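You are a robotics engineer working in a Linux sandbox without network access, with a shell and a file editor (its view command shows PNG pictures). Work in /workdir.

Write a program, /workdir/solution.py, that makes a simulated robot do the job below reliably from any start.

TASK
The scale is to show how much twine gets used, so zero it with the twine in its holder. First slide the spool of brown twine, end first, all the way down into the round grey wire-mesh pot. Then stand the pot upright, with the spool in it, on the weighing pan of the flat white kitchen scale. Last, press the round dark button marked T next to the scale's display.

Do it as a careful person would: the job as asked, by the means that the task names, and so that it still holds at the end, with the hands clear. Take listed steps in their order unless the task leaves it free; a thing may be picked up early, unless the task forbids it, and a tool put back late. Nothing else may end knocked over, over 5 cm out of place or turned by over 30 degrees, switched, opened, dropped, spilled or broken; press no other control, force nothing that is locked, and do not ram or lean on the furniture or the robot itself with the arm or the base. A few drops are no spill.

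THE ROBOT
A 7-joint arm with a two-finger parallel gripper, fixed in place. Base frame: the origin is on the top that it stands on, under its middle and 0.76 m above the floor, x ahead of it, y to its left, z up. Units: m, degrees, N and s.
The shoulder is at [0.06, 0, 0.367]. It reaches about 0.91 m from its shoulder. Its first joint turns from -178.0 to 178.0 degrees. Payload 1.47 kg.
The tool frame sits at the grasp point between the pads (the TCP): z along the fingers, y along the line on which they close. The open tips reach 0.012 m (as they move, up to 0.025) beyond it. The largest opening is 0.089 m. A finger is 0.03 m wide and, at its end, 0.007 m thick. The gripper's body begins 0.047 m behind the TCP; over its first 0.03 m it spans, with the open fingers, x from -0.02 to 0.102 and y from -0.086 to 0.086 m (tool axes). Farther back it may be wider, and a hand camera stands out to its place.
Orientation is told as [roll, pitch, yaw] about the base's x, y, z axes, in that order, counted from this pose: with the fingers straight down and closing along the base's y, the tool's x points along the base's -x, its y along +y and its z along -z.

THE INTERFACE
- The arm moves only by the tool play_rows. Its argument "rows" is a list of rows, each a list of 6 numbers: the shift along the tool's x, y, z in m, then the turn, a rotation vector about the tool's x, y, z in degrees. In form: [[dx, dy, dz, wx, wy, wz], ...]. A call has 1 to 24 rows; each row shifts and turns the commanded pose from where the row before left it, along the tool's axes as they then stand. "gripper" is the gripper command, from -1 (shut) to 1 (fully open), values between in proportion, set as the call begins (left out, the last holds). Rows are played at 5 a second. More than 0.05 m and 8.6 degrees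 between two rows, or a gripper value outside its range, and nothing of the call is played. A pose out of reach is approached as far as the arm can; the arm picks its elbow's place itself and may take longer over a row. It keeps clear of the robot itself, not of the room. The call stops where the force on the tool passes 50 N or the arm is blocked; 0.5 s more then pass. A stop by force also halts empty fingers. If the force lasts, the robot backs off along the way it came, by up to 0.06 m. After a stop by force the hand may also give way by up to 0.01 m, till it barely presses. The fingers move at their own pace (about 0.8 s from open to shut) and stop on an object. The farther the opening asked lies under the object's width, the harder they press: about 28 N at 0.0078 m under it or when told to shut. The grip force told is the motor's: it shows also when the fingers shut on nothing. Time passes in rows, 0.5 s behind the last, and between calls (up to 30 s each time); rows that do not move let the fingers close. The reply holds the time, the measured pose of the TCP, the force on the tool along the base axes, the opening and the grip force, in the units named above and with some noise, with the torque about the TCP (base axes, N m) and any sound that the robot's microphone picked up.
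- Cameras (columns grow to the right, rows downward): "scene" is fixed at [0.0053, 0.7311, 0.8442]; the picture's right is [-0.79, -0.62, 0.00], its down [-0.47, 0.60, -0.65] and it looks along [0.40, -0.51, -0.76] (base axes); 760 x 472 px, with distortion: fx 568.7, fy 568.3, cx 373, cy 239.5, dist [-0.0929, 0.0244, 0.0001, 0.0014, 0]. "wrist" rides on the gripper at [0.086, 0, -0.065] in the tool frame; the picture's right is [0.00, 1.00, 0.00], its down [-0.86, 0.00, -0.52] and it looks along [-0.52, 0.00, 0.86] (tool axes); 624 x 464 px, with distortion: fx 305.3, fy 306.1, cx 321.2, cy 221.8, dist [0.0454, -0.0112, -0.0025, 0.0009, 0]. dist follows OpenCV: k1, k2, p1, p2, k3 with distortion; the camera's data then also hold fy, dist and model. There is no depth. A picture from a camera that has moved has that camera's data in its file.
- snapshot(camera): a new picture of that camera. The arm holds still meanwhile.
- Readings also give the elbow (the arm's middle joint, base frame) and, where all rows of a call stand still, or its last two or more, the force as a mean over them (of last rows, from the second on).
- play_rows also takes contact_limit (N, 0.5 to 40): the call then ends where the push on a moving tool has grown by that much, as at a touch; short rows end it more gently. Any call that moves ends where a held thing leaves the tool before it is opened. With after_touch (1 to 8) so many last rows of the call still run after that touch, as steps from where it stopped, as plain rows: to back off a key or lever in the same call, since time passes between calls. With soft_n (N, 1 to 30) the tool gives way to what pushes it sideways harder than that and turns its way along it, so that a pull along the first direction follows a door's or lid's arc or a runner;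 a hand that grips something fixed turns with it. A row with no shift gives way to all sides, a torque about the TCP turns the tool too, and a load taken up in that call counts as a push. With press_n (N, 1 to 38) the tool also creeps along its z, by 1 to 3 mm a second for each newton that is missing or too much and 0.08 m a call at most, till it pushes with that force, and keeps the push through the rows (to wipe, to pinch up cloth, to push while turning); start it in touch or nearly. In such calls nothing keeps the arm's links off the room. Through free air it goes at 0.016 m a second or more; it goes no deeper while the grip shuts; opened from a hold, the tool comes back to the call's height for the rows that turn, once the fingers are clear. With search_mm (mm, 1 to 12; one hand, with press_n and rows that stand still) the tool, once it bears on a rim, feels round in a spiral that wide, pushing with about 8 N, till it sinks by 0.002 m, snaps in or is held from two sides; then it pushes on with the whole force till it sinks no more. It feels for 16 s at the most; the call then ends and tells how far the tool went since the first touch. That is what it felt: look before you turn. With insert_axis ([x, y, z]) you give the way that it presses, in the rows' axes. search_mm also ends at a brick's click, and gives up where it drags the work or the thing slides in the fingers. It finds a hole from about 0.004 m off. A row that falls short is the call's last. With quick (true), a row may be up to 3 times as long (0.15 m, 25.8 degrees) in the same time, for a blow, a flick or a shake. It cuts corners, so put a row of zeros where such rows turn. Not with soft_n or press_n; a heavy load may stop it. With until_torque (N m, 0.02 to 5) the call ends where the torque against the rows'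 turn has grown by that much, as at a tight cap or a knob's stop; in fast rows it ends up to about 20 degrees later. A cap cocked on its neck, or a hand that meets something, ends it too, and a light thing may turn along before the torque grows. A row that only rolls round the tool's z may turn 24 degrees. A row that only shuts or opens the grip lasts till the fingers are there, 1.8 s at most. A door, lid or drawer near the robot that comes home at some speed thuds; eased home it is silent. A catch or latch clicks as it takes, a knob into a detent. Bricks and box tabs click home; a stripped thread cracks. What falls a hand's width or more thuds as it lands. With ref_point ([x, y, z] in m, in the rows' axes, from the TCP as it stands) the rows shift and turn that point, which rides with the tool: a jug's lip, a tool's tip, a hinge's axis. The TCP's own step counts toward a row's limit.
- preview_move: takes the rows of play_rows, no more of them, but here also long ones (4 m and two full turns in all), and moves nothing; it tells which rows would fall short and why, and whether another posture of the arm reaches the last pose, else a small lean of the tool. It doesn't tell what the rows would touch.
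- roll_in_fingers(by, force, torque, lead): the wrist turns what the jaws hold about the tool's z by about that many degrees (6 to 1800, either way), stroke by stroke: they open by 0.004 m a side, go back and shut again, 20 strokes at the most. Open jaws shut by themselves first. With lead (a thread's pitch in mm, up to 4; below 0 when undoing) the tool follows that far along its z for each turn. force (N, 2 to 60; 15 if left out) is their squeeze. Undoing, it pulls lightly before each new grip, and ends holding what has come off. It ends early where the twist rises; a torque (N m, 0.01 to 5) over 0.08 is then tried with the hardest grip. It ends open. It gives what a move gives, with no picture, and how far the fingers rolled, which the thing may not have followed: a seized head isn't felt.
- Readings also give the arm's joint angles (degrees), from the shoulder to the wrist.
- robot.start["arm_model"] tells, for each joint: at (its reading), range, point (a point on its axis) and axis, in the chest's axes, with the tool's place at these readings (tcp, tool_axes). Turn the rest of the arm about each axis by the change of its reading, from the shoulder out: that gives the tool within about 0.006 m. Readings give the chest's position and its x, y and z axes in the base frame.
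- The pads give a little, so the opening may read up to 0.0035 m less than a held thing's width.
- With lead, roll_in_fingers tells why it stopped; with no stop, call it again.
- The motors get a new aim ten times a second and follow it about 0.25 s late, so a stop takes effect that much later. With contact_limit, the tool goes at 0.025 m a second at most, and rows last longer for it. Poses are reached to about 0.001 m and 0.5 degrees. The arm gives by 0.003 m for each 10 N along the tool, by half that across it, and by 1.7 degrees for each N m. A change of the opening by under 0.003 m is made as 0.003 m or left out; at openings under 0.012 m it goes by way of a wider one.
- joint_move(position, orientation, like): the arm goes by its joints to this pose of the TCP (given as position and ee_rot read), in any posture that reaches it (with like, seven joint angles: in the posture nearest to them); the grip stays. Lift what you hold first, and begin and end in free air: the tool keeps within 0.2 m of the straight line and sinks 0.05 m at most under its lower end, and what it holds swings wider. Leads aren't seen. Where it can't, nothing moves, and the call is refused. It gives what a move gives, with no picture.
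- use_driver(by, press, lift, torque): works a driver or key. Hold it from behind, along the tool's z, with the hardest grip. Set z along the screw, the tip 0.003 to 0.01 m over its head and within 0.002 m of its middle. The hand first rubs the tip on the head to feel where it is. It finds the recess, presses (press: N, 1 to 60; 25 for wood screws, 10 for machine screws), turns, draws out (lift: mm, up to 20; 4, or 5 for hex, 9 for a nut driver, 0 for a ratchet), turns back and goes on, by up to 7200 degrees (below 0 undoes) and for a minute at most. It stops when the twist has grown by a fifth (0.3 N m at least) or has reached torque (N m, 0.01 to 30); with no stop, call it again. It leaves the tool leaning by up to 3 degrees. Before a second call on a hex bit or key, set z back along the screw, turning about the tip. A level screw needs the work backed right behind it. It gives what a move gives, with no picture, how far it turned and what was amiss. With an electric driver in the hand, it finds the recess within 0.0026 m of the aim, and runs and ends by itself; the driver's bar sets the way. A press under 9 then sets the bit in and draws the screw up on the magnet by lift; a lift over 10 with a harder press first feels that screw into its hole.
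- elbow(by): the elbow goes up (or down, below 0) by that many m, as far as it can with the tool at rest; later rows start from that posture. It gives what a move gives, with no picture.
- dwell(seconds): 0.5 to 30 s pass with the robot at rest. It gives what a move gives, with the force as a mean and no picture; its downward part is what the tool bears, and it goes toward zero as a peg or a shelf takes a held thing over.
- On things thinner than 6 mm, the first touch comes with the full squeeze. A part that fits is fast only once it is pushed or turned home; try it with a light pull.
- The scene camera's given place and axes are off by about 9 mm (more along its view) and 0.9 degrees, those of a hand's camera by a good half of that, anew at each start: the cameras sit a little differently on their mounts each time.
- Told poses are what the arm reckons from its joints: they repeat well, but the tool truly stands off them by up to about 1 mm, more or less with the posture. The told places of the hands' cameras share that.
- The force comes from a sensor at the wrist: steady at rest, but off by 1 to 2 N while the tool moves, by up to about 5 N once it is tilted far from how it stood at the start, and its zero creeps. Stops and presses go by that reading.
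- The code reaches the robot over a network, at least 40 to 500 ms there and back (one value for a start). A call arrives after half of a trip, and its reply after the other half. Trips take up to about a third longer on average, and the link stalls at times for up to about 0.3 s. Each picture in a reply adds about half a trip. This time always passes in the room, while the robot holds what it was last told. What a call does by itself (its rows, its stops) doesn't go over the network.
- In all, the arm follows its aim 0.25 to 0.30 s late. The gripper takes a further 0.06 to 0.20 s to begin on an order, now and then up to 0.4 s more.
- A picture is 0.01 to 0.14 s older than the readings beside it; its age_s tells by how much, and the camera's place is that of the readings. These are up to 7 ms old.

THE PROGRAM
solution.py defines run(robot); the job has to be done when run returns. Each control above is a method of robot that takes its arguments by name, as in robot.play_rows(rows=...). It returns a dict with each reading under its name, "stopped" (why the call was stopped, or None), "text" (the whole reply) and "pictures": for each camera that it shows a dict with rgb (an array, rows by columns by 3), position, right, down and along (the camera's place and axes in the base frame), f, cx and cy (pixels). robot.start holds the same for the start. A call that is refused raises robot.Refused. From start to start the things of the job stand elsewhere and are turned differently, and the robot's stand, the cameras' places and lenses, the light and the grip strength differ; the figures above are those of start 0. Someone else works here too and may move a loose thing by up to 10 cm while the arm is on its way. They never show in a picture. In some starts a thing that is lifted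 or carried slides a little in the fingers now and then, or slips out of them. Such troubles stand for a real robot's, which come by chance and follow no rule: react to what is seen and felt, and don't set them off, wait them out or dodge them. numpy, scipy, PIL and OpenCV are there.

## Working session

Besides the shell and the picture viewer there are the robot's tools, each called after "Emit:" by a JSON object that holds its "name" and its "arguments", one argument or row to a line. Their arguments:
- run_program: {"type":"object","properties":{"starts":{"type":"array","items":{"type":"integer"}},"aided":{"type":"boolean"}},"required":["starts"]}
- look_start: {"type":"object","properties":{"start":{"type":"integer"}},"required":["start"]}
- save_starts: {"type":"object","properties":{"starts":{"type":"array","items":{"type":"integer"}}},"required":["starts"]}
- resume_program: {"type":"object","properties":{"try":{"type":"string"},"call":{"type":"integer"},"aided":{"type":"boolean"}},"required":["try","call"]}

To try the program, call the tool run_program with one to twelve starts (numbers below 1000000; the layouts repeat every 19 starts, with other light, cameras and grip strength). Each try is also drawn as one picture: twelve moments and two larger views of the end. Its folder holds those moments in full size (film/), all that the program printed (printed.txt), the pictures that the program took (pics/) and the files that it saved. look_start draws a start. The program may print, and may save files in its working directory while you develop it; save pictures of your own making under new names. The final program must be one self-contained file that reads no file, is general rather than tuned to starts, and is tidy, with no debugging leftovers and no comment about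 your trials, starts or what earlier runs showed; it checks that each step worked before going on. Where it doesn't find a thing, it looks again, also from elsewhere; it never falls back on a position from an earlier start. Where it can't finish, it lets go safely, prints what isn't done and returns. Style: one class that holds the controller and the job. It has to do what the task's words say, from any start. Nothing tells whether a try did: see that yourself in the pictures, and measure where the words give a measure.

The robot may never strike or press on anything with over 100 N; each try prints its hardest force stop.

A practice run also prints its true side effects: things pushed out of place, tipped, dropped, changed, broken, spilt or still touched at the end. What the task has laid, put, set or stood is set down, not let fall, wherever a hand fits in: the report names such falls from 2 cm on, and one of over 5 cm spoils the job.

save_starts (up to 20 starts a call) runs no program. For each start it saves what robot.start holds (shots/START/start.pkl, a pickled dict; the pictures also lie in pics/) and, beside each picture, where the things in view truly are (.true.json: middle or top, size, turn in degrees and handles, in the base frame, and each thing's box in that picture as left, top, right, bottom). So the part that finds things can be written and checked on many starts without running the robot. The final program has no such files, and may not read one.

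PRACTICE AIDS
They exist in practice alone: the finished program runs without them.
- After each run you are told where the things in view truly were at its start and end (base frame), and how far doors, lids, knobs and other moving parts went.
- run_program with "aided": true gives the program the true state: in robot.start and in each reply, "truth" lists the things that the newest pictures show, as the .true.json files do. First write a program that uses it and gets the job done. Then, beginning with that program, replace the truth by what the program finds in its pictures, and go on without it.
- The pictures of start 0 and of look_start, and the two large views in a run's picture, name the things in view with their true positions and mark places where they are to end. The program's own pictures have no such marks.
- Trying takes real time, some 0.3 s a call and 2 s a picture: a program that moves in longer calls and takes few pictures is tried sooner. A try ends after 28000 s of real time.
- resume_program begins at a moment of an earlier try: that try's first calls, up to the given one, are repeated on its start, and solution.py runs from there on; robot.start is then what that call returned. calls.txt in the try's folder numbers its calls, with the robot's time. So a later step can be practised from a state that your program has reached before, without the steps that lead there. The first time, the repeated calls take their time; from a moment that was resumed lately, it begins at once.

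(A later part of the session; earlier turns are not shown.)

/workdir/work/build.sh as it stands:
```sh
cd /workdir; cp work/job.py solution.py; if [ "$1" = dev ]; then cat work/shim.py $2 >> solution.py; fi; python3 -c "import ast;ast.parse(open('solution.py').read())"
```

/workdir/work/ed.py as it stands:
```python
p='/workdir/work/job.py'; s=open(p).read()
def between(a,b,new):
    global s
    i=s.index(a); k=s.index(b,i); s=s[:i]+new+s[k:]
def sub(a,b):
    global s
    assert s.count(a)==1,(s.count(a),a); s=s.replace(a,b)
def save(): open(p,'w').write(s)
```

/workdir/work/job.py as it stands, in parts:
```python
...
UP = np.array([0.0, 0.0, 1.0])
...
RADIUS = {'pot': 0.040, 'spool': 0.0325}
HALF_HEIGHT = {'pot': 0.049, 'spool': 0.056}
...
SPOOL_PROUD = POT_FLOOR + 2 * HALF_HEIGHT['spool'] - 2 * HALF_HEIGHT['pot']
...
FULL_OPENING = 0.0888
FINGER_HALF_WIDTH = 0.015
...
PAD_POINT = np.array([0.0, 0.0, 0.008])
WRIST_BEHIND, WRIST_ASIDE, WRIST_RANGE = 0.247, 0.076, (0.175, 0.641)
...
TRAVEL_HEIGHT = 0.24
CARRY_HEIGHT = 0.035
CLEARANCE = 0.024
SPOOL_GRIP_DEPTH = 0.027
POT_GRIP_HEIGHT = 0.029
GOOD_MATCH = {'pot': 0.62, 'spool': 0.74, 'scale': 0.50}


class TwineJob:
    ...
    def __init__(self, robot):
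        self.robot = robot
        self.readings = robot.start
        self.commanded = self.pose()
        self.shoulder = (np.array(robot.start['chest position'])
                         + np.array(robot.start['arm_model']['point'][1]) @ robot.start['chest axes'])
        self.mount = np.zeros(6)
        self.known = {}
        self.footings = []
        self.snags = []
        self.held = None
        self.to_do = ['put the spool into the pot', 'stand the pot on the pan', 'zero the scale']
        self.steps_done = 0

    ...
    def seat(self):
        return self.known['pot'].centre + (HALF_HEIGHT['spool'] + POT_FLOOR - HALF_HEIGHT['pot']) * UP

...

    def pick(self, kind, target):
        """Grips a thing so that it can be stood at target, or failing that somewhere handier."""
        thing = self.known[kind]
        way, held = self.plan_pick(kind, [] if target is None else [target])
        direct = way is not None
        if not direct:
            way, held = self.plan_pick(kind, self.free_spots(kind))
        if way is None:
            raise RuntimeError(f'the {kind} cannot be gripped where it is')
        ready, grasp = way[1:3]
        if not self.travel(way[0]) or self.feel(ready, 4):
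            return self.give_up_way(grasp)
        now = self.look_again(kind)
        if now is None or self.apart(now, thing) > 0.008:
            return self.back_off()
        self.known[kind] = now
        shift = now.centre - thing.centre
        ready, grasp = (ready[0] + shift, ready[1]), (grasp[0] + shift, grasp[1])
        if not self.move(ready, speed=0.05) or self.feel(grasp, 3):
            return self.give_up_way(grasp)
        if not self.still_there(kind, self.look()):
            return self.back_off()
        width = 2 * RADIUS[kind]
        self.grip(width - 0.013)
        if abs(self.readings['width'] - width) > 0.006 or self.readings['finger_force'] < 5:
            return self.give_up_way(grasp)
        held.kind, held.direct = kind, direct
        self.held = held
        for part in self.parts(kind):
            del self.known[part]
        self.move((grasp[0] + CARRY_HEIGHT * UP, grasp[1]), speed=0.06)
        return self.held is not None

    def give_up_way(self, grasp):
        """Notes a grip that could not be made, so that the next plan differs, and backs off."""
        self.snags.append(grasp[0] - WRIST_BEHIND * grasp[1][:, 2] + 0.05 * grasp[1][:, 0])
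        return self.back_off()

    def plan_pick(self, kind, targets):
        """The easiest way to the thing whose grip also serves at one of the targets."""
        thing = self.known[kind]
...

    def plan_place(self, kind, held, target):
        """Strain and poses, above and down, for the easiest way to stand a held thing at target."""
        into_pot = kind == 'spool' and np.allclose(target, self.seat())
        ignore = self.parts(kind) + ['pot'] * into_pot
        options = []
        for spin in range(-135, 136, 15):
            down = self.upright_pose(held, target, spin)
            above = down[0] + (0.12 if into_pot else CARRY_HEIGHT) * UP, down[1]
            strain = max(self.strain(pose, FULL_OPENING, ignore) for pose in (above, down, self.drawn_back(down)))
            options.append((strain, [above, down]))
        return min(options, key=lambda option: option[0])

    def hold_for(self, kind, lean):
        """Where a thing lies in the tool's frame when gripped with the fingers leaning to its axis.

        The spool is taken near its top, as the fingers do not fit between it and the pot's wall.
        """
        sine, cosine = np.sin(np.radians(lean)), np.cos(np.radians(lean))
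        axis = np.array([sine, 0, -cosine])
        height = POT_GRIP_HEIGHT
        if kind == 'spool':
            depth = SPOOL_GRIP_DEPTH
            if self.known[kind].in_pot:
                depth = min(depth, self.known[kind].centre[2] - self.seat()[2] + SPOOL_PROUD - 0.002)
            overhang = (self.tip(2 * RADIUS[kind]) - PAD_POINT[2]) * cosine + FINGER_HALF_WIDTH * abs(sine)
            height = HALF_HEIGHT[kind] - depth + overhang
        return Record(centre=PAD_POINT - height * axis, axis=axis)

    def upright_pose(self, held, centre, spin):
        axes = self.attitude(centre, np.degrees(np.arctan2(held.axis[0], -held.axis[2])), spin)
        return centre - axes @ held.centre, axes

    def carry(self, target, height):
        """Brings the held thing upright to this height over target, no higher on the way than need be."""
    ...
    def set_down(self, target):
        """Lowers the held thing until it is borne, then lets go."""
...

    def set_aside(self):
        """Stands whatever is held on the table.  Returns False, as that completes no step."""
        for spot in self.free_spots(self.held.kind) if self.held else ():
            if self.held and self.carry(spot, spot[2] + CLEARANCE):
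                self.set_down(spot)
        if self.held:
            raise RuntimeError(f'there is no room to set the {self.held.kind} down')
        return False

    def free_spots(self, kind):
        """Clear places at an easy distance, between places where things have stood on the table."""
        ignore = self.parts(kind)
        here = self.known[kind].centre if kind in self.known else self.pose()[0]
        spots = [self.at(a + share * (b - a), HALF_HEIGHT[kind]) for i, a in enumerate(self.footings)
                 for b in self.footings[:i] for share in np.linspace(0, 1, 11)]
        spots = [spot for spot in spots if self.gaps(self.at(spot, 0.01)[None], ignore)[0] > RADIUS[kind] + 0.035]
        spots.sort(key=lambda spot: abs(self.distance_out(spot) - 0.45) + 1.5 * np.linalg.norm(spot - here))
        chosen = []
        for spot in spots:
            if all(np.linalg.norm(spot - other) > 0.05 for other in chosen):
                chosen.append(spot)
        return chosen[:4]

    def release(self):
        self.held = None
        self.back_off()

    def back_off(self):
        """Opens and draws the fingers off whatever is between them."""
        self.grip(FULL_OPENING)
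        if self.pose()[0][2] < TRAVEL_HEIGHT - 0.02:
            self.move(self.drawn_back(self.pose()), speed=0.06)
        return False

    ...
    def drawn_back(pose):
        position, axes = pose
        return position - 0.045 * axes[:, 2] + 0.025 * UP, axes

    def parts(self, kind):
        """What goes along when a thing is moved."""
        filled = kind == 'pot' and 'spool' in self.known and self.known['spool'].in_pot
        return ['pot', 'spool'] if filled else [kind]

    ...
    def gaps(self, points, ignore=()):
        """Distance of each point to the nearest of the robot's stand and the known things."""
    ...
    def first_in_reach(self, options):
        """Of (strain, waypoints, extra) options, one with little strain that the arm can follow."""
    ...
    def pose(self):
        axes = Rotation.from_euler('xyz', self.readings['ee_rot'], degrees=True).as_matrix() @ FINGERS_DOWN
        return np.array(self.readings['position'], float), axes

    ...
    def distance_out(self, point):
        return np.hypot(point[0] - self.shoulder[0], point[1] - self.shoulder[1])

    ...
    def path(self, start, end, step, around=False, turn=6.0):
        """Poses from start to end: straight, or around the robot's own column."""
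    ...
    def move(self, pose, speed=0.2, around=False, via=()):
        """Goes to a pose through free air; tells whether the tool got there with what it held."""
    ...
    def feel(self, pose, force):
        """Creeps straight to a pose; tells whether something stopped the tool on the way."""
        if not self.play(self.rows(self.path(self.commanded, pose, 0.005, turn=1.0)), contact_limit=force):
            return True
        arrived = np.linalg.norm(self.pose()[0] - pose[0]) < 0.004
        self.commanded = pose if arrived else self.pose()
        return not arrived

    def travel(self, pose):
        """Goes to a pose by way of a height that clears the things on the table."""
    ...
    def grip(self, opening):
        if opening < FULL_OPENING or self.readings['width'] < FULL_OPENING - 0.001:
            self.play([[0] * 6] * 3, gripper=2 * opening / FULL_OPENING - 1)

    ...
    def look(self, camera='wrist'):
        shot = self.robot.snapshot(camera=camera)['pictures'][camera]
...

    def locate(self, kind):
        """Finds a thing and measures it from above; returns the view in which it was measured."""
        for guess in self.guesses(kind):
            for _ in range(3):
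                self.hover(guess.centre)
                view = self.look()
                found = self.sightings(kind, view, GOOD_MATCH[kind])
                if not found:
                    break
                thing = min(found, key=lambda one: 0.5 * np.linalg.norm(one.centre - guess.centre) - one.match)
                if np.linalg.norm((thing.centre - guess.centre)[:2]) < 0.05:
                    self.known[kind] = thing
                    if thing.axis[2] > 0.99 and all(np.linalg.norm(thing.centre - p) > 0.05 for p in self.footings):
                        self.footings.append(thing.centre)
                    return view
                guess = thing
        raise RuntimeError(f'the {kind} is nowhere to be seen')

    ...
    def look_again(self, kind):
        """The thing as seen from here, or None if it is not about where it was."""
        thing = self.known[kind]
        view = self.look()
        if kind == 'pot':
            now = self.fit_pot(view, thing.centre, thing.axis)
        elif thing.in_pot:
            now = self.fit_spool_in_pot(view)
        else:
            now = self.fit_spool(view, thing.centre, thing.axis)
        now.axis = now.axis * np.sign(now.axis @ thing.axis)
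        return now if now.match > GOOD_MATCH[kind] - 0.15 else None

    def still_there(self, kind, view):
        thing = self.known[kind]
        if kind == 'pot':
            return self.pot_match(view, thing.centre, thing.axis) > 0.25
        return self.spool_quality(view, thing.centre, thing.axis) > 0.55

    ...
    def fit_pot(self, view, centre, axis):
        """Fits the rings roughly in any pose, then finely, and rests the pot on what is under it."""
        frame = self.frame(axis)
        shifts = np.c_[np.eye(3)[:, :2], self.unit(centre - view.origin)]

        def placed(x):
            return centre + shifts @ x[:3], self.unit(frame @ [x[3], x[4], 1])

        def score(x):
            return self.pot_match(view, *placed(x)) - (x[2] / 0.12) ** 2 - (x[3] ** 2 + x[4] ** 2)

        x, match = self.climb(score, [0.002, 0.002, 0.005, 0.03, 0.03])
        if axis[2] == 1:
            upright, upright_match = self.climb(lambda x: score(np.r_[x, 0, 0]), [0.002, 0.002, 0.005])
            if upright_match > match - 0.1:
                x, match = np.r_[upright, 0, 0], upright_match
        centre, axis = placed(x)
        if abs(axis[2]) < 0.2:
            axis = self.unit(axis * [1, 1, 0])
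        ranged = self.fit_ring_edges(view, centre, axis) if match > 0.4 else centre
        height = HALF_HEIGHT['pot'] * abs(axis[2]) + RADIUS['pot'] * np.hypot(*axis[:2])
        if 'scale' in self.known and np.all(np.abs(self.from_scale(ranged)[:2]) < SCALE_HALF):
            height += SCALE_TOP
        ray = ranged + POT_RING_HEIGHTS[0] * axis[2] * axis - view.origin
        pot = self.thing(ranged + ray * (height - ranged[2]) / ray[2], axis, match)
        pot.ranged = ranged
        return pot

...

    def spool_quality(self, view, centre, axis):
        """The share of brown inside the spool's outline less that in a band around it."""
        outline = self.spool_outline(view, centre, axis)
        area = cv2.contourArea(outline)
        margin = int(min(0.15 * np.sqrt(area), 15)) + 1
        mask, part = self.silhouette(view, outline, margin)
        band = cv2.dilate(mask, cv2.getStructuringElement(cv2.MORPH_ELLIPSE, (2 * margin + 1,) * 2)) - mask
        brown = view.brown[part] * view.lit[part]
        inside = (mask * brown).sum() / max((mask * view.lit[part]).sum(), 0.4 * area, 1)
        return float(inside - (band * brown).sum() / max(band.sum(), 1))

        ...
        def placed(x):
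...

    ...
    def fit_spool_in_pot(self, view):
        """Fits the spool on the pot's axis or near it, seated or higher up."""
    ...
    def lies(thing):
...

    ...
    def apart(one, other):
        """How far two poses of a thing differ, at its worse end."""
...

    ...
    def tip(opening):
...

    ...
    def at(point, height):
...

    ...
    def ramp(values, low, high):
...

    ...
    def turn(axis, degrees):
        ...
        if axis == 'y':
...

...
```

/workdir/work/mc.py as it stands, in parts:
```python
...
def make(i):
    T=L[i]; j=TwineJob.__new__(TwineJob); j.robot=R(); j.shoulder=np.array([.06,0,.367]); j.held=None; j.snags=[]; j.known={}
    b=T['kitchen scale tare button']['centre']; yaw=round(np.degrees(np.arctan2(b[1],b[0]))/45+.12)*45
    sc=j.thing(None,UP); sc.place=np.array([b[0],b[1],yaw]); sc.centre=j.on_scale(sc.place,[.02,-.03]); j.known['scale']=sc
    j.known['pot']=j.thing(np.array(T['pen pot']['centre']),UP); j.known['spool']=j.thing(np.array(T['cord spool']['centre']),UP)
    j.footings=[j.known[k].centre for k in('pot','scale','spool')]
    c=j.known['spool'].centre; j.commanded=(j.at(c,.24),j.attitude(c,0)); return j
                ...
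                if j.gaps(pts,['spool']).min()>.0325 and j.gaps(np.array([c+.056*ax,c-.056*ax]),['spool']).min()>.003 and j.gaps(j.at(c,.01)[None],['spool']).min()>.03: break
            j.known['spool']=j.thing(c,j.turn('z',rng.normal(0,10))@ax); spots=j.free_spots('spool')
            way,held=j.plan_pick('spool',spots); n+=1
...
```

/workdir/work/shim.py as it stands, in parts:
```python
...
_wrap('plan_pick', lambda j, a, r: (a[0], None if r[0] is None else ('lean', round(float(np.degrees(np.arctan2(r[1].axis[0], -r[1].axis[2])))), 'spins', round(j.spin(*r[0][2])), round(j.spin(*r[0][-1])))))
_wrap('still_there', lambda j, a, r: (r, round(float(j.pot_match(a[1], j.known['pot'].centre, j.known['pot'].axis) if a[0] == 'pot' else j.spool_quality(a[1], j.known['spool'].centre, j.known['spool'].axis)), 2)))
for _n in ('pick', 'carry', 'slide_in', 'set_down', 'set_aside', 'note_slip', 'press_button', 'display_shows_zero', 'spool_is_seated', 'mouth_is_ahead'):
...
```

View /workdir/work/c.png

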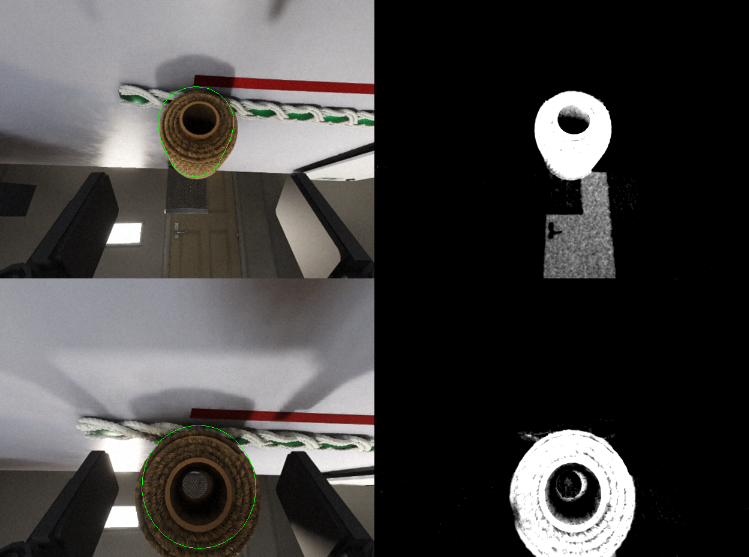

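```bash
cd /workdir/work && cp job.py job_v2.py && python3 - <<'E'
from ed import *
sub("        self.footings = []\n","        self.footings = [np.zeros(3)]\n")
between("    def pick(self, kind, target):","    def plan_place(",'''    def pick(self, kind, target):
        """Grips a thing so that it can be stood at target, or failing that somewhere handier."""
        thing = self.known[kind]
        way, held = self.plan_pick(kind, [] if target is None else [target])
        direct = way is not None
        if not direct:
            way, held = self.plan_pick(kind, self.free_spots(kind))
        if way is None:
            return self.make_room(kind)
        ready, grasp = way[1:3]
        if not self.travel(way[0]) or self.feel(ready, 4):
            return self.give_up_way(grasp)
        now = self.look_again(kind)
        if now is None or self.apart(now, thing) > 0.008:
            return self.give_up_way(grasp)
        self.known[kind] = now
        shift = now.centre - thing.centre
        ready, grasp = (ready[0] + shift, ready[1]), (grasp[0] + shift, grasp[1])
        if not self.move(ready, speed=0.05) or self.feel(grasp, 3) or not self.still_there(kind, self.look()):
            return self.give_up_way(grasp)
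        width = 2 * RADIUS[kind]
        self.grip(width - 0.013)
        if abs(self.readings['width'] - width) > 0.006 or self.readings['finger_force'] < 5:
            return self.give_up_way(grasp)
        held.kind, held.direct = kind, direct
        self.held = held
        for part in self.parts(kind):
            del self.known[part]
        self.move((grasp[0] + CARRY_HEIGHT * UP, grasp[1]), speed=0.06)
        return self.held is not None

    def make_room(self, kind):
        """Moves the pot off a spool that it hems in.  Returns False, as the spool is not yet held."""
        spool, pot = self.known.get('spool'), self.known['pot']
        if kind == 'pot' or spool.in_pot or np.linalg.norm(spool.centre - pot.centre) > 0.13:
            raise RuntimeError(f'the {kind} cannot be gripped where it is')
        return self.pick('pot', None) and self.set_aside()

    def give_up_way(self, grasp):
        """Notes a grip that could not be made, so that the next plan differs, and backs off."""
        self.snags.append((grasp[0], grasp[1] @ [0.05, 0, -WRIST_BEHIND]))
        return self.back_off()

    def plan_pick(self, kind, targets):
        """The easiest way to the thing whose grip also serves at one of the targets."""
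        thing = self.known[kind]
        options = []
        for held in self.holds(kind) if targets else ():
            ends = [self.plan_place(kind, held, target) for target in targets]
            best = min(range(len(ends)), key=lambda i: ends[i][0] + 0.5 * i)
            (end_strain, end), held.target = ends[best], targets[best]
            if end_strain == np.inf:
                continue
            for way_up in (1, -1) if self.lies(thing) and kind == 'spool' else (1,):
                frame = self.frame(way_up * thing.axis)
                for roll in range(0, 360, 10):
                    axes = frame @ self.turn('z', roll) @ self.turn('y', -held.lean) @ np.diag([1.0, -1.0, -1.0])
                    if axes[2, 2] > -0.55 or abs(axes[2, 1]) > 0.45:
                        continue
                    grasp = thing.centre - axes @ held.centre
                    ready = self.drawn_back((grasp, axes))[0]
                    way = [(p, axes) for p in (self.at(ready, TRAVEL_HEIGHT), ready, grasp, grasp + 0.06 * UP)]
                    strain = max(self.strain(pose, FULL_OPENING, self.parts(kind)) for pose in way[1:3])
                    strain += sum(4 * self.ramp(np.linalg.norm(axes @ [0.05, 0, -WRIST_BEHIND] - wrist), 0.08, 0)
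                                  for place, wrist in self.snags if np.linalg.norm(grasp - place) < 0.03)
                    options.append((strain + end_strain, way + end, held))
        return self.first_in_reach(options)

''')
between("    def hold_for(","    def upright_pose(",'''    def holds(self, kind):
        """Ways to have a thing in the tool's frame, the fingers leaning to its axis by various angles.

        A standing spool is taken near its top, as the fingers do not fit between it and the pot's wall.
        """
        thing = self.known[kind]
        for lean in range(-90, 91, 5) if self.lies(thing) else range(-30, 51, 5):
            sine, cosine = np.sin(np.radians(lean)), np.cos(np.radians(lean))
            axis = np.array([sine, 0, -cosine])
            if self.lies(thing):
                heights = LYING_GRIP_HEIGHTS if abs(lean) > 30 else ()
            elif kind == 'pot':
                heights = [POT_GRIP_HEIGHT]
            else:
                depth = SPOOL_GRIP_DEPTH
                if thing.in_pot:
                    depth = min(depth, thing.centre[2] - self.seat()[2] + SPOOL_PROUD - 0.002)
                overhang = (self.tip(2 * RADIUS[kind]) - PAD_POINT[2]) * cosine + FINGER_HALF_WIDTH * abs(sine)
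                heights = [HALF_HEIGHT[kind] - depth + overhang]
            for height in heights:
                yield Record(centre=PAD_POINT - height * axis, axis=axis, lean=lean)

''')
sub("POT_GRIP_HEIGHT = 0.029\n","POT_GRIP_HEIGHT = 0.029\nLYING_GRIP_HEIGHTS = (0.028, 0.008, -0.012)\n")
between("    def set_aside(","    def release(",'''    def set_aside(self):
        """Stands whatever is held on the table.  Returns False, as that completes no step."""
        if self.held:
            for spot in [self.held.target] * (not self.held.direct) + self.free_spots(self.held.kind):
                if self.held and self.carry(spot, spot[2] + CLEARANCE):
                    self.set_down(spot)
        if self.held:
            raise RuntimeError(f'there is no room to set the {self.held.kind} down')
        return False

    def free_spots(self, kind):
        """Roomy places at an easy distance, between places where things have rested on the table."""
        here = self.known[kind].centre if kind in self.known else self.pose()[0]
        spots = np.array([self.at(a + share * (b - a), HALF_HEIGHT[kind]) for i, a in enumerate(self.footings)
                          for b in self.footings[:i] for share in np.linspace(0, 1, 17)])
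        room = self.gaps(spots * [1, 1, 0.3], self.parts(kind)) - RADIUS[kind]
        cost = (np.abs(self.distance_out(spots.T) - 0.45) + 1.5 * np.linalg.norm(spots - here, axis=1)
                + 8 * np.maximum(0.055 - room, 0))
        chosen = []
        for i in np.argsort(cost):
            if room[i] > 0.01 and all(np.linalg.norm(spots[i] - other) > 0.05 for other in chosen):
                chosen.append(spots[i])
        return chosen[:4]

''')
sub("""                    if thing.axis[2] > 0.99 and all(np.linalg.norm(thing.centre - p) > 0.05 for p in self.footings):
""","""                    if all(np.linalg.norm(thing.centre - place) > 0.03 for place in self.footings):
""")
sub("""        elif thing.in_pot:
            now = self.fit_spool_in_pot(view)
        else:
""","""        elif thing.in_pot:
            now = self.fit_spool_in_pot(view)
        elif self.lies(thing):
            return thing if self.still_there(kind, view) else None
        else:
""")
sub("return self.spool_quality(view, thing.centre, thing.axis) > 0.55","return self.spool_quality(view, thing.centre, thing.axis, band_weight=0) > 0.68")
sub("def spool_quality(self, view, centre, axis):","def spool_quality(self, view, centre, axis, band_weight=1):")
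sub("return float(inside - (band * brown).sum()","return float(inside - band_weight * (band * brown).sum()")
sub("""            if upright_match > match - 0.1:
""","""            hemmed = self.gaps(self.at(placed(x)[0], 0.01)[None], ['pot', 'spool'])[0] < RADIUS['pot'] + 0.01
            if upright_match > match - (0.1 if hemmed else 0.25):
""")
save()
E
sed -i "s/j.footings=\[j.known\[k\].centre for k in('pot','scale','spool')\]/j.footings=[np.zeros(3)]+[j.known[k].centre for k in('pot','scale')]/; s/spots=j.free_spots('spool')/j.footings.append(c); spots=j.free_spots('spool')/" mc.py
sed -i "s/j.spool_quality(a\[1\], j.known\['spool'\].centre, j.known\['spool'\].axis)/j.spool_quality(a[1], j.known['spool'].centre, j.known['spool'].axis, 0)/" shim.py
nproc; for s in 1 2 3 4; do python3 mc.py $s 4 > /tmp/mc$s.txt & done; wait; cat /tmp/mc?.txt
```

```text
2
FAIL 2 [ 0.424 -0.043  0.032] 22 r 0.37 gap [0.054 0.04  0.044] spots 4
FAIL 13 [0.333 0.073 0.032] 10 r 0.28 gap [0.059 0.048 0.055] spots 4
FAIL 14 [0.185 0.107 0.032] 264 r 0.16 gap [0.06  0.055 0.051] spots 4
FAIL 18 [ 0.069 -0.168  0.032] 12 r 0.17 gap [0.057 0.048 0.04 ] spots 4
4 76 552.0845243930817
FAIL 14 [0.175 0.135 0.032] 252 r 0.18 gap [0.058 0.045 0.033] spots 4
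1 76 551.8475027084351
FAIL 14 [0.186 0.15  0.032] 259 r 0.2 gap [0.064 0.056 0.048] spots 4
FAIL 18 [-0.106 -0.161  0.032] 167 r 0.23 gap [0.049 0.041 0.035] spots 2
2 76 547.4543471336365
FAIL 9 [0.279 0.28  0.032] 270 r 0.36 gap [0.056 0.042 0.047] spots 4
1 76 549.9719099998474
```

```bash
cd /workdir/work && python3 -c "import ast;ast.parse(open('job.py').read())" && grep -n "make_room\|LYING_GRIP\|band_weight\|hemmed" job.py && cat > /tmp/t2.py <<'E'
import sys; sys.path.insert(0,'/workdir/work')
from mc import *
cases=[(2,[.424,-.043],22),(13,[.333,.073],10),(14,[.185,.107],264),(18,[.069,-.168],12),(14,[.175,.135],252),(14,[.186,.15],259),(18,[-.106,-.161],167),(9,[.279,.28],270)]
for i,c,a in cases:
    j=make(i); c=j.at(c,.0325); j.known['spool']=j.thing(c,j.turn('z',a)[:,0]); j.footings.append(c); t=time.time()
    way,held=j.plan_pick('spool',j.free_spots('spool'))
    print(i,c,a,None if way is None else (held.lean,held.centre.round(3),way[2][1][2].round(2)), 'pot spots',[s.round(2)[:2].tolist() for s in j.free_spots('pot')],j.known['pot'].centre[:2],round(time.time()-t,1))
E
python3 /tmp/t2.py; sed -i 's/abs(axes\[2, 1\]) > 0.45/abs(axes[2, 1]) > 0.66/' job.py; python3 /tmp/t2.py | cut -c1-110
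```

```text
51:LYING_GRIP_HEIGHTS = (0.028, 0.008, -0.012)
243:            return self.make_room(kind)
266:    def make_room(self, kind):
325:                heights = LYING_GRIP_HEIGHTS if abs(lean) > 30 else ()
668:        return self.spool_quality(view, thing.centre, thing.axis, band_weight=0) > 0.68
750:            hemmed = self.gaps(self.at(placed(x)[0], 0.01)[None], ['pot', 'spool'])[0] < RADIUS['pot'] + 0.01
751:            if upright_match > match - (0.1 if hemmed else 0.25):
834:    def spool_quality(self, view, centre, axis, band_weight=1):
843:        return float(inside - band_weight * (band * brown).sum() / max(band.sum(), 1))
2 [ 0.424  -0.043   0.0325] 22 None pot spots [[0.28, 0.02], [0.26, -0.03], [0.38, 0.03], [0.33, 0.03]] [0.405 0.034] 3.7
13 [0.333  0.073  0.0325] 10 None pot spots [[0.37, 0.22], [0.43, 0.23], [0.33, 0.27], [0.42, 0.28]] [0.323 0.16 ] 4.2
14 [0.185  0.107  0.0325] 264 None pot spots [[0.35, 0.42], [0.32, 0.36], [0.37, 0.35], [0.41, 0.38]] [0.354 0.424] 4.0
18 [ 0.069  -0.168   0.0325] 12 None pot spots [[0.22, 0.14], [0.31, 0.07], [0.26, 0.02], [0.29, 0.13]] [0.209 0.14 ] 3.5
14 [0.175  0.135  0.0325] 252 None pot spots [[0.35, 0.42], [0.32, 0.37], [0.37, 0.35], [0.41, 0.38]] [0.354 0.424] 3.7
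14 [0.186  0.15   0.0325] 259 (70, array([-0.026,  0.   ,  0.018]), array([-0.32, -0.34, -0.88])) pot spots [[0.35, 0.42], [0.32, 0.37], [0.37, 0.35], [0.41, 0.38]] [0.354 0.424] 3.7
18 [-0.106  -0.161   0.0325] 167 None pot spots [[0.22, 0.14], [0.28, 0.09], [0.21, 0.05]] [0.209 0.14 ] 2.0
9 [0.279  0.28   0.0325] 270 (45, array([-0.02 ,  0.   ,  0.028]), array([-0.66,  0.34, -0.66])) pot spots [[0.4, 0.32], [0.4, 0.38], [0.45, 0.38], [0.36, 0.27]] [0.361 0.27 ] 3.7
2 [ 0.424  -0.043   0.0325] 22 None pot spots [[0.28, 0.02], [0.26, -0.03], [0.38, 0.03], [0.33, 0.03]] [0.405
13 [0.333  0.073  0.0325] 10 (65, array([-0.025,  0.   ,  0.02 ]), array([-0.37, -0.5 , -0.78])) pot spots [[0
14 [0.185  0.107  0.0325] 264 (65, array([-0.025,  0.   ,  0.02 ]), array([-0.37, -0.5 , -0.78])) pot spots [[
18 [ 0.069  -0.168   0.0325] 12 (65, array([-0.025,  0.   ,  0.02 ]), array([-0.37,  0.5 , -0.78])) pot spots 
14 [0.175  0.135  0.0325] 252 (65, array([-0.025,  0.   ,  0.02 ]), array([-0.37, -0.5 , -0.78])) pot spots [[
14 [0.186  0.15   0.0325] 259 (70, array([-0.026,  0.   ,  0.018]), array([-0.32, -0.34, -0.88])) pot spots [[
18 [-0.106  -0.161   0.0325] 167 None pot spots [[0.22, 0.14], [0.28, 0.09], [0.21, 0.05]] [0.209 0.14 ] 2.2
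9 [0.279  0.28   0.0325] 270 (45, array([-0.02 ,  0.   ,  0.028]), array([-0.66,  0.34, -0.66])) pot spots [[0
```

```bash
cd /workdir && sed -i 's/ or abs(axes\[2, 1\]) > 0.66/ or abs(axes[2, 1]) > 0.55/' work/job.py && bash work/build.sh dev work/pre_topple.py
```

```text
(no output)
```

Emit:
{"name": "run_program", "arguments": {
  "starts": [0,2,5,18,9,14,7],
  "aided": true
}}

```text
start 0: the program ran to its end; ended at 210 s after 110 calls; force stops 0; side effects: none; picture: runs/016_start0/film.png
truly, at the start (base frame, m): cord spool middle [0.212, 0.221, 0.056], turned -154.0 degrees; pen pot middle [0.379, 0.479, 0.049], turned 74.0 degrees; kitchen scale pan top [0.535, 0.56, 0.018], turned 45.0 degrees; kitchen scale tare button middle [0.647, 0.525, 0.019], slid to -0.0 (shut 0.0, open 0.002)
truly, at the end (base frame, m): cord spool middle [0.536, 0.559, 0.078], turned 117.0 degrees; pen pot middle [0.536, 0.558, 0.067], turned 63.0 degrees; kitchen scale tare button middle [0.647, 0.525, 0.019], slid to -0.0 (shut 0.0, open 0.002); kitchen scale middle [0.547, 0.547, 0.009], turned 45.0 degrees; green and white spare braid middle [0.318, 0.537, 0.003], its own corners [[0.505, 0.704, 0.003], [0.485, 0.724, 0.003], [0.132, 0.37, 0.003], [0.151, 0.351, 0.003]], 100% lying open; length of red ribbon middle [0.294, 0.583, 0.0], its own corners [[0.432, 0.728, 0.0], [0.422, 0.737, 0.0], [0.157, 0.437, 0.0], [0.167, 0.428, 0.0]], 100% lying open; length of white cord middle [0.232, 0.614, 0.002]; clothes peg middle [0.16, 0.666, 0.005], turned -175.0 degrees
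truly, parts that move: kitchen scale tare button slides from 0 (shut) to 2 (open) mm: -0 at the start, -0 to -0 on the way, -0 at the end; glue gun switch slides from 0 (shut) to 7 (open) mm: 7 at the start, 7 to 7 on the way, 7 at the end; peg jaw turns from 0 (shut) to 14 (open) degrees: -0 at the start, -0 to -0 on the way, -0 at the end; peg jaw turns from 0 (shut) to 14 (open) degrees: -0 at the start, -0 to -0 on the way, -0 at the end; peg jaw turns from 0 (shut) to 14 (open) degrees: -0 at the start, -0 to -0 on the way, -0 at the end; loaded glue stick slides from 0 (shut) to 100 (open) mm: 0 at the start, 0 to 0 on the way, 0 at the end
Done: the spool is in the pot, the pot is on the pan, and the scale is zeroed.

start 2: the program ran to its end; ended at 260 s after 120 calls; force stops 0; side effects: none; picture: runs/016_start2/film.png
truly, at the start (base frame, m): cord spool middle [0.34, -0.078, 0.056], turned -141.0 degrees; pen pot middle [0.405, 0.034, 0.049], turned -115.0 degrees; kitchen scale pan top [0.669, 0.018, 0.018], turned 0.0 degrees; kitchen scale tare button middle [0.724, -0.086, 0.019], slid to -0.0 (shut 0.0, open 0.002)
truly, at the end (base frame, m): cord spool middle [0.668, 0.02, 0.078], turned -124.0 degrees; pen pot middle [0.669, 0.019, 0.067], turned -123.0 degrees; kitchen scale tare button middle [0.724, -0.086, 0.019], slid to -0.0 (shut 0.0, open 0.002); kitchen scale middle [0.669, 0.0, 0.009], turned 0.0 degrees; green and white spare braid middle [0.505, 0.155, 0.003], its own corners [[0.755, 0.141, 0.003], [0.755, 0.169, 0.003], [0.255, 0.169, 0.003], [0.255, 0.141, 0.003]], 100% lying open; length of red ribbon middle [0.52, 0.204, 0.0], its own corners [[0.72, 0.21, 0.0], [0.719, 0.223, 0.0], [0.32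, 0.198, 0.0], [0.321, 0.185, 0.0]], 100% lying open; length of white cord middle [0.498, 0.27, 0.002]
truly, parts that move: kitchen scale tare button slides from 0 (shut) to 2 (open) mm: -0 at the start, -0 to 0.8 on the way, -0 at the end; peg jaw turns from 0 (shut) to 14 (open) degrees: -0 at the start, -0 to -0 on the way, -0 at the end
Done: the spool is in the pot, the pot is on the pan, and the scale is zeroed.

start 5: the program ran to its end; ended at 176 s after 99 calls; force stops 0; side effects: none; picture: runs/016_start5/film.png
truly, at the start (base frame, m): cord spool middle [0.429, 0.32, 0.056], turned -62.0 degrees; pen pot middle [0.297, 0.359, 0.049], turned 7.0 degrees; kitchen scale pan top [0.497, 0.522, 0.018], turned 45.0 degrees; kitchen scale tare button middle [0.609, 0.487, 0.019], slid to -0.0 (shut 0.0, open 0.002); kitchen scale middle [0.509, 0.509, 0.009], turned 45.0 degrees; green and white spare braid middle [0.318, 0.537, 0.003], its own corners [[0.505, 0.704, 0.003], [0.485, 0.724, 0.003], [0.132, 0.37, 0.003], [0.151, 0.351, 0.003]], 100% lying open; length of red ribbon middle [0.294, 0.583, 0.0], its own corners [[0.432, 0.728, 0.0], [0.422, 0.737, 0.0], [0.157, 0.437, 0.0], [0.167, 0.428, 0.0]], 100% lying open
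truly, at the end (base frame, m): cord spool middle [0.495, 0.521, 0.078], turned 48.0 degrees; pen pot middle [0.498, 0.52, 0.067], turned 0.0 degrees; kitchen scale tare button middle [0.609, 0.487, 0.019], slid to -0.0 (shut 0.0, open 0.002); kitchen scale middle [0.509, 0.509, 0.009], turned 45.0 degrees; green and white spare braid middle [0.318, 0.537, 0.003], its own corners [[0.505, 0.704, 0.003], [0.485, 0.724, 0.003], [0.132, 0.37, 0.003], [0.151, 0.351, 0.003]], 100% lying open; length of red ribbon middle [0.294, 0.583, 0.0], its own corners [[0.432, 0.728, 0.0], [0.422, 0.737, 0.0], [0.157, 0.437, 0.0], [0.167, 0.428, 0.0]], 100% lying open; length of white cord middle [0.232, 0.614, 0.002]; clothes peg middle [0.16, 0.666, 0.005], turned -175.0 degrees; peg jaw middle [0.155, 0.672, 0.005], turned to -0.0 degrees (shut 0.0, open 14.0)
truly, parts that move: kitchen scale tare button slides from 0 (shut) to 2 (open) mm: -0 at the start, -0 to -0 on the way, -0 at the end; peg jaw turns from 0 (shut) to 14 (open) degrees: -0 at the start, -0 to -0 on the way, -0 at the end
Done: the spool is in the pot, the pot is on the pan, and the scale is zeroed.

start 18: the program ran to its end; ended at 250 s after 128 calls; force stops 0; side effects: none; picture: runs/016_start18/film.png
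truly, at the start (base frame, m): cord spool middle [-0.004, -0.184, 0.056], turned -72.0 degrees; pen pot middle [0.209, 0.14, 0.049], turned 143.0 degrees; kitchen scale pan top [0.41, 0.226, 0.018], turned 45.0 degrees; kitchen scale tare button middle [0.523, 0.192, 0.019], slid to -0.0 (shut 0.0, open 0.002); kitchen scale middle [0.423, 0.213, 0.009], turned 45.0 degrees; green and white spare braid middle [0.248, 0.325, 0.003], its own corners [[0.434, 0.492, 0.003], [0.414, 0.512, 0.003], [0.061, 0.158, 0.003], [0.081, 0.139, 0.003]], 100% lying open; length of red ribbon middle [0.224, 0.37, 0.0], its own corners [[0.361, 0.516, 0.0], [0.351, 0.525, 0.0], [0.086, 0.225, 0.0], [0.096, 0.216, 0.0]], 100% lying open
truly, at the end (base frame, m): cord spool middle [0.412, 0.225, 0.078], turned 75.0 degrees; pen pot middle [0.41, 0.226, 0.067], turned 137.0 degrees; kitchen scale pan top [0.41, 0.226, 0.018], turned 45.0 degrees; kitchen scale tare button middle [0.523, 0.192, 0.019], slid to -0.0 (shut 0.0, open 0.002); kitchen scale middle [0.423, 0.213, 0.009], turned 45.0 degrees; green and white spare braid middle [0.248, 0.325, 0.003], its own corners [[0.434, 0.492, 0.003], [0.414, 0.512, 0.003], [0.061, 0.158, 0.003], [0.081, 0.139, 0.003]], 100% lying open; length of red ribbon middle [0.224, 0.37, 0.0], its own corners [[0.361, 0.516, 0.0], [0.351, 0.525, 0.0], [0.086, 0.225, 0.0], [0.096, 0.216, 0.0]], 100% lying open; length of white cord middle [0.162, 0.402, 0.002]
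truly, parts that move: kitchen scale tare button slides from 0 (shut) to 2 (open) mm: -0 at the start, -0 to 1.5 on the way, -0 at the end; loaded glue stick slides from 0 (shut) to 100 (open) mm: 0 at the start, 0 to 0 on the way, 0 at the end; glue gun trigger turns from 0 (shut) to 22 (open) degrees: -0 at the start, -0 to -0 on the way, -0 at the end; peg jaw turns from 0 (shut) to 14 (open) degrees: -0 at the start, -0 to -0 on the way, -0 at the end; feed collar slides from 0 (shut) to 6 (open) mm: -0 at the start, -0 to -0 on the way, -0 at the end
Done: the spool is in the pot, the pot is on the pan, and the scale is zeroed.

start 9: the program ran to its end; ended at 200 s after 110 calls; force stops 0; side effects: none; picture: runs/016_start9/film.png
truly, at the start (base frame, m): cord spool middle [0.279, 0.351, 0.056], turned 94.0 degrees; pen pot middle [0.361, 0.27, 0.049], turned -3.0 degrees; kitchen scale pan top [0.546, 0.571, 0.018], turned 45.0 degrees; kitchen scale tare button middle [0.658, 0.537, 0.019], slid to -0.0 (shut 0.0, open 0.002); green and white spare braid middle [0.318, 0.537, 0.003], its own corners [[0.505, 0.704, 0.003], [0.485, 0.724, 0.003], [0.132, 0.37, 0.003], [0.151, 0.351, 0.003]], 100% lying open; length of red ribbon middle [0.294, 0.583, 0.0], its own corners [[0.432, 0.728, 0.0], [0.422, 0.737, 0.0], [0.157, 0.437, 0.0], [0.167, 0.428, 0.0]], 100% lying open; length of white cord middle [0.232, 0.614, 0.002]; kitchen scale middle [0.559, 0.558, 0.009], turned 45.0 degrees; clothes peg middle [0.16, 0.666, 0.005], turned -175.0 degrees; peg jaw middle [0.155, 0.672, 0.005], turned to -0.0 degrees (shut 0.0, open 14.0)
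truly, at the end (base frame, m): cord spool middle [0.542, 0.569, 0.078], turned 64.0 degrees; pen pot middle [0.545, 0.57, 0.067], turned 6.0 degrees; kitchen scale pan top [0.546, 0.571, 0.018], turned 45.0 degrees; kitchen scale tare button middle [0.658, 0.537, 0.019], slid to -0.0 (shut 0.0, open 0.002); kitchen scale middle [0.559, 0.558, 0.009], turned 45.0 degrees; green and white spare braid middle [0.318, 0.537, 0.003], its own corners [[0.505, 0.704, 0.003], [0.485, 0.724, 0.003], [0.132, 0.37, 0.003], [0.151, 0.351, 0.003]], 100% lying open; length of red ribbon middle [0.294, 0.583, 0.0], its own corners [[0.432, 0.728, 0.0], [0.422, 0.737, 0.0], [0.157, 0.437, 0.0], [0.167, 0.428, 0.0]], 100% lying open; length of white cord middle [0.232, 0.614, 0.002]
truly, parts that move: kitchen scale tare button slides from 0 (shut) to 2 (open) mm: -0 at the start, -0 to -0 on the way, -0 at the end; peg jaw turns from 0 (shut) to 14 (open) degrees: -0 at the start, -0 to -0 on the way, -0 at the end; peg jaw turns from 0 (shut) to 14 (open) degrees: -0 at the start, -0 to -0 on the way, -0 at the end; peg jaw turns from 0 (shut) to 14 (open) degrees: -0 at the start, -0 to -0 on the way, -0 at the end
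Done: the spool is in the pot, the pot is on the pan, and the scale is zeroed.

start 14: the program ran to its end; ended at 306 s after 157 calls; force stops 0; side effects: none; picture: runs/016_start14/film.png
truly, at the start (base frame, m): cord spool middle [0.195, 0.195, 0.056], turned 77.0 degrees; pen pot middle [0.354, 0.424, 0.049], turned 4.0 degrees; kitchen scale pan top [0.55, 0.575, 0.018], turned 45.0 degrees; kitchen scale tare button middle [0.663, 0.541, 0.019], slid to -0.0 (shut 0.0, open 0.002)
truly, at the end (base frame, m): cord spool middle [0.55, 0.577, 0.078], turned -97.0 degrees; pen pot middle [0.551, 0.576, 0.067], turned -6.0 degrees; kitchen scale tare button middle [0.663, 0.541, 0.019], slid to -0.0 (shut 0.0, open 0.002); kitchen scale middle [0.563, 0.563, 0.009], turned 45.0 degrees; green and white spare braid middle [0.318, 0.537, 0.003], its own corners [[0.505, 0.704, 0.003], [0.485, 0.724, 0.003], [0.132, 0.37, 0.003], [0.151, 0.351, 0.003]], 100% lying open; length of red ribbon middle [0.294, 0.583, 0.0], its own corners [[0.432, 0.728, 0.0], [0.422, 0.737, 0.0], [0.157, 0.437, 0.0], [0.167, 0.428, 0.0]], 100% lying open; length of white cord middle [0.232, 0.614, 0.002]
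truly, parts that move: kitchen scale tare button slides from 0 (shut) to 2 (open) mm: -0 at the start, -0 to -0 on the way, -0 at the end; peg jaw turns from 0 (shut) to 14 (open) degrees: -0 at the start, -0 to -0 on the way, -0 at the end; glue gun trigger turns from 0 (shut) to 22 (open) degrees: -0 at the start, -0 to -0 on the way, -0 at the end; peg jaw turns from 0 (shut) to 14 (open) degrees: -0 at the start, -0 to -0 on the way, -0 at the end; peg jaw turns from 0 (shut) to 14 (open) degrees: -0 at the start, -0 to -0 on the way, -0 at the end
Done: the spool is in the pot, the pot is on the pan, and the scale is zeroed.

start 7: the program ran to its end; ended at 219 s after 106 calls; force stops 0; side effects: none; picture: runs/016_start7/film.png
truly, at the start (base frame, m): cord spool middle [0.282, -0.088, 0.056], turned -31.0 degrees; pen pot middle [0.386, -0.092, 0.049], turned -99.0 degrees; kitchen scale pan top [0.749, 0.018, 0.018], turned 0.0 degrees; kitchen scale tare button middle [0.804, -0.086, 0.019], slid to -0.0 (shut 0.0, open 0.002)
truly, at the end (base frame, m): cord spool middle [0.747, 0.017, 0.078], turned -71.0 degrees; pen pot middle [0.747, 0.017, 0.067], turned -77.0 degrees; kitchen scale pan top [0.749, 0.018, 0.018], turned 0.0 degrees; kitchen scale tare button middle [0.804, -0.086, 0.019], slid to -0.0 (shut 0.0, open 0.002); kitchen scale middle [0.749, 0.0, 0.009], turned 0.0 degrees; green and white spare braid middle [0.605, 0.155, 0.003], its own corners [[0.855, 0.141, 0.003], [0.855, 0.169, 0.003], [0.355, 0.169, 0.003], [0.355, 0.141, 0.003]], 100% lying open; length of red ribbon middle [0.62, 0.204, 0.0], its own corners [[0.82, 0.21, 0.0], [0.819, 0.223, 0.0], [0.42, 0.198, 0.0], [0.421, 0.185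, 0.0]], 100% lying open; length of white cord middle [0.598, 0.27, 0.002]; clothes peg middle [0.583, 0.358, 0.005], turned 140.0 degrees; peg jaw middle [0.584, 0.366, 0.005], turned to -0.0 degrees (shut 0.0, open 14.0)
truly, parts that move: kitchen scale tare button slides from 0 (shut) to 2 (open) mm: -0 at the start, -0 to 1.1 on the way, -0 at the end; peg jaw turns from 0 (shut) to 14 (open) degrees: -0 at the start, -0 to -0 on the way, -0 at the end; peg jaw turns from 0 (shut) to 14 (open) degrees: -0 at the start, -0 to -0 on the way, -0 at the end; peg jaw turns from 0 (shut) to 14 (open) degrees: -0 at the start, -0 to -0 on the way, -0 at the end
Done: the spool is in the pot, the pot is on the pan, and the scale is zeroed.
```

```bash
cd /workdir && python3 work/ev.py runs/016_* | cut -c1-900
```

```text
016_start0 PRE [0.191, 0.145, 0.033] 90 P(e4) cal W P S(z0.0) planNone/ plan55/24,46 st0.97 again(z0.0) st0.9 down P S plan-5/3,0 st0.99 held past.81 slideT P in.86 plan10/4,0 st0.56 down P in.95 W click v displT P in.95
016_start14 PRE [0.196, 0.116, 0.033] 90 P(e8) cal W P S(z0.0) planNone/ plan-65/59,0 st0.97 again(z0.0) pickF P S(z0.0) planNone/ plan65/44,46 st0.99 again(z0.0) pickF P S(z0.0) planNone/ plan65/53,46 st0.98 again(z0.0) pickF P S(z0.0) planNone/ plan80/44,46 st0.99 again(z0.0) st0.95 down P S plan-5/2,0 st0.97 held past.79 slideT P in.86 plan15/5,0 st0.62 down P in.96 W click v displT P in.96
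016_start18 PRE [-0.095, -0.226, 0.033] 90 P(e7) cal W P S(z0.0) planNone/ ~pv ~pv plan55/-29,-61 st0.99 again(z0.0) st0.92 down P S plan-15/4,0 st0.99 held past.78 slideT P in.85 plan-15/-3,0 st0.39 down P in.84 W click v displT P in.83
016_start2 PRE [0.291, 0.009, 0.033] 90 P cal W P S(z0.0) planNone/ plan-40/-61,-29 st0.97 again(z0.0) pickF P S(z0.0) planNone/ plan-45/-71,-29 st0.96 again(z0.0) st0.98 down P S plan-25/3,0 st1.0 held past.75 held(t176) past.75 slideT P in.87 plan0/4,0 st0.64 down P in.87 W click v displT P in.86
016_start5 PRE [0.405, 0.394, 0.033] 90 P(e4) cal W P S(z0.0) planNone/ plan-35/62,15 st0.94 again(z0.0) st0.93 down P S plan0/3,0 st0.99 held past.81 slideT P in.87 plan0/3,0 st0.6 down P in.86 W click v displT P in.86
016_start7 PRE [0.306, -0.011, 0.033] 90 P(e9) cal W P S(z0.0) planNone/ ~pv plan50/69,0 st0.98 again(z0.0) st0.93 down P S plan0/3,0 st0.99 held past.78 slideT P in.87(e4) plan0/-4,0 st0.46 down P in.88(e4) W click v displT P in.87(e4)
016_start9 PRE [0.271, 0.273, 0.033] 90 P(e5) cal W P S(z0.0) planNone/ ~pv ~pv ~pv ~pv ~pv ~pv plan-40/35,0 st0.96 again(z0.0) st0.94 down P S plan0/-3,0 st0.98 held past.73 slideT P in.92 plan15/-2,0 st0.55 down P in.88 W click v displT P(e8) in.88
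```

```bash
cd /workdir && for d in 14 2; do grep -B3 -A0 '^pick False' runs/016_start$d/out.txt | cut -c1-200; done; grep -n ' pic ' runs/016_start14/out.txt | sed -n 8,18p; grep "locate spool" runs/016_start14/out.txt runs/016_start2/out.txt | cut -c1-150
```

```text
    #39 play_ 81.2 [0.2189, 0.0637, 0.0996] [-32.5, 21.7, -102.9] F [0.3, 1.5, 0.0] w 0.0888 0.0 q [83, -35, -104, 165, -23, 45, -75]  
    #40 play_ 84.9 [0.1987, 0.0814, 0.0402] [-32.5, 21.7, -102.9] F [0.0, 1.1, 1.3] w 0.0888 0.0 q [108, -40, -132, 165, -34, 29, -70] stopped in row 14: the force on the tool changed by as much  
    #41 play_ 86.8 [0.2195, 0.0626, 0.1004] [-32.6, 21.3, -102.9] F [0.4, 1.1, 0.1] w 0.0888 0.1 q [82, -35, -104, 165, -23, 46, -74]  
pick False (5s)
--
    #55 play_ 114.1 [0.2195, 0.164, 0.0989] [-32.5, -21.4, -77.0] F [-0.1, -0.1, 0.7] w 0.0888 0.0 q [102, 28, -54, 143, 26, 64, -74]  
    #56 play_ 117.9 [0.1992, 0.1457, 0.0402] [-32.5, -21.4, -77.0] F [-0.6, 0.5, 1.9] w 0.0888 0.0 q [97, 37, -44, 145, 36, 55, -80] stopped in row 14: the force on the tool changed by as much  
    #57 play_ 119.8 [0.2195, 0.165, 0.1012] [-32.5, -21.4, -77.0] F [-0.2, 0.0, 0.4] w 0.0888 0.1 q [102, 28, -54, 143, 25, 64, -73]  
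pick False (4s)
--
    #72 play_ 149.8 [0.2188, 0.1241, 0.0989] [-32.5, -21.3, -76.9] F [-0.2, 0.1, 0.7] w 0.0888 0.0 q [49, 13, -9, 150, 0, 56, -57]  
    #73 play_ 153.6 [0.1995, 0.1058, 0.0399] [-32.4, -21.3, -76.9] F [-0.3, 0.2, 2.2] w 0.0888 0.1 q [51, 23, -10, 152, 4, 43, -60] stopped in row 14: the force on the tool changed by as much  
    #74 play_ 155.4 [0.2193, 0.1249, 0.1004] [-32.5, -21.3, -76.9] F [-0.2, -0.1, 0.3] w 0.0888 0.0 q [51, 13, -11, 149, 1, 56, -57]  
pick False (4s)
    #35 play_ 83.5 [0.2747, 0.034, 0.0915] [0.3, 49.8, 119.7] F [0.6, 0.1, -0.1] w 0.0889 0.1 q [44, 11, 3, 165, -69, 52, 175]  
    #36 play_ 86.8 [0.2885, 0.0101, 0.0486] [0.2, 49.8, 119.7] F [0.4, 0.1, 0.1] w 0.0889 0.0 q [97, 38, -49, 163, -63, 21, 175] stopped in row 12: the force on the tool changed by as much  
    #37 play_ 88.9 [0.2712, 0.0399, 0.1023] [0.3, 49.7, 119.7] F [0.6, -0.2, -0.1] w 0.0889 0.0 q [110, 14, -57, 167, -56, 42, 166]  
pick False (4s)
37:    #30 pic 7 wrist locate<fill_pot
39:    #32 pic 8 wrist locate<fill_pot
46:    #37 pic 9 wrist look_again<pick
57:    #45 pic 10 wrist locate<work
62:    #47 pic 11 wrist locate<fill_pot
70:    #53 pic 12 wrist look_again<pick
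81:    #61 pic 13 wrist locate<work
88:    #65 pic 14 wrist locate<fill_pot
95:    #70 pic 15 wrist look_again<pick
106:    #78 pic 16 wrist locate<work
111:    #80 pic 17 wrist locate<fill_pot
runs/016_start14/out.txt:locate spool [0.195 0.114 0.032] ax [-0.  1.  0.] m 0.94 err [-0.9 -2.1 -0.5] tilt 90 (1s)
runs/016_start14/out.txt:locate spool [0.195 0.114 0.032] ax [-0. -1.  0.] m 0.94 err [-1.1 -2.4 -0.5] tilt 90 (0s)
runs/016_start14/out.txt:locate spool [0.195 0.114 0.032] ax [ 0. -1.  0.] m 0.94 err [-1.1 -2.4 -0.5] tilt 90 (0s)
runs/016_start14/out.txt:locate spool [0.195 0.114 0.032] ax [ 0. -1.  0.] m 0.94 err [-0.9 -2.2 -0.5] tilt 90 (0s)
runs/016_start14/out.txt:locate spool [0.233 0.189 0.056] ax [0. 0. 1.] m 0.95 err [-1.1 -1.3  0. ] tilt 180 (1s)
runs/016_start2/out.txt:locate spool [0.289 0.009 0.032] ax [ 0.49 -0.87  0.  ] m 0.96 err [-2.1  0.3 -0.5] tilt 90 (1s)
runs/016_start2/out.txt:locate spool [0.292 0.011 0.032] ax [ 0.49 -0.87  0.  ] m 0.96 err [-1.5  0.3  0.5] tilt 90 (1s)
runs/016_start2/out.txt:locate spool [0.226 0.02  0.056] ax [0. 0. 1.] m 0.94 err [-1.3 -0.7  0. ] tilt 180 (1s)
```

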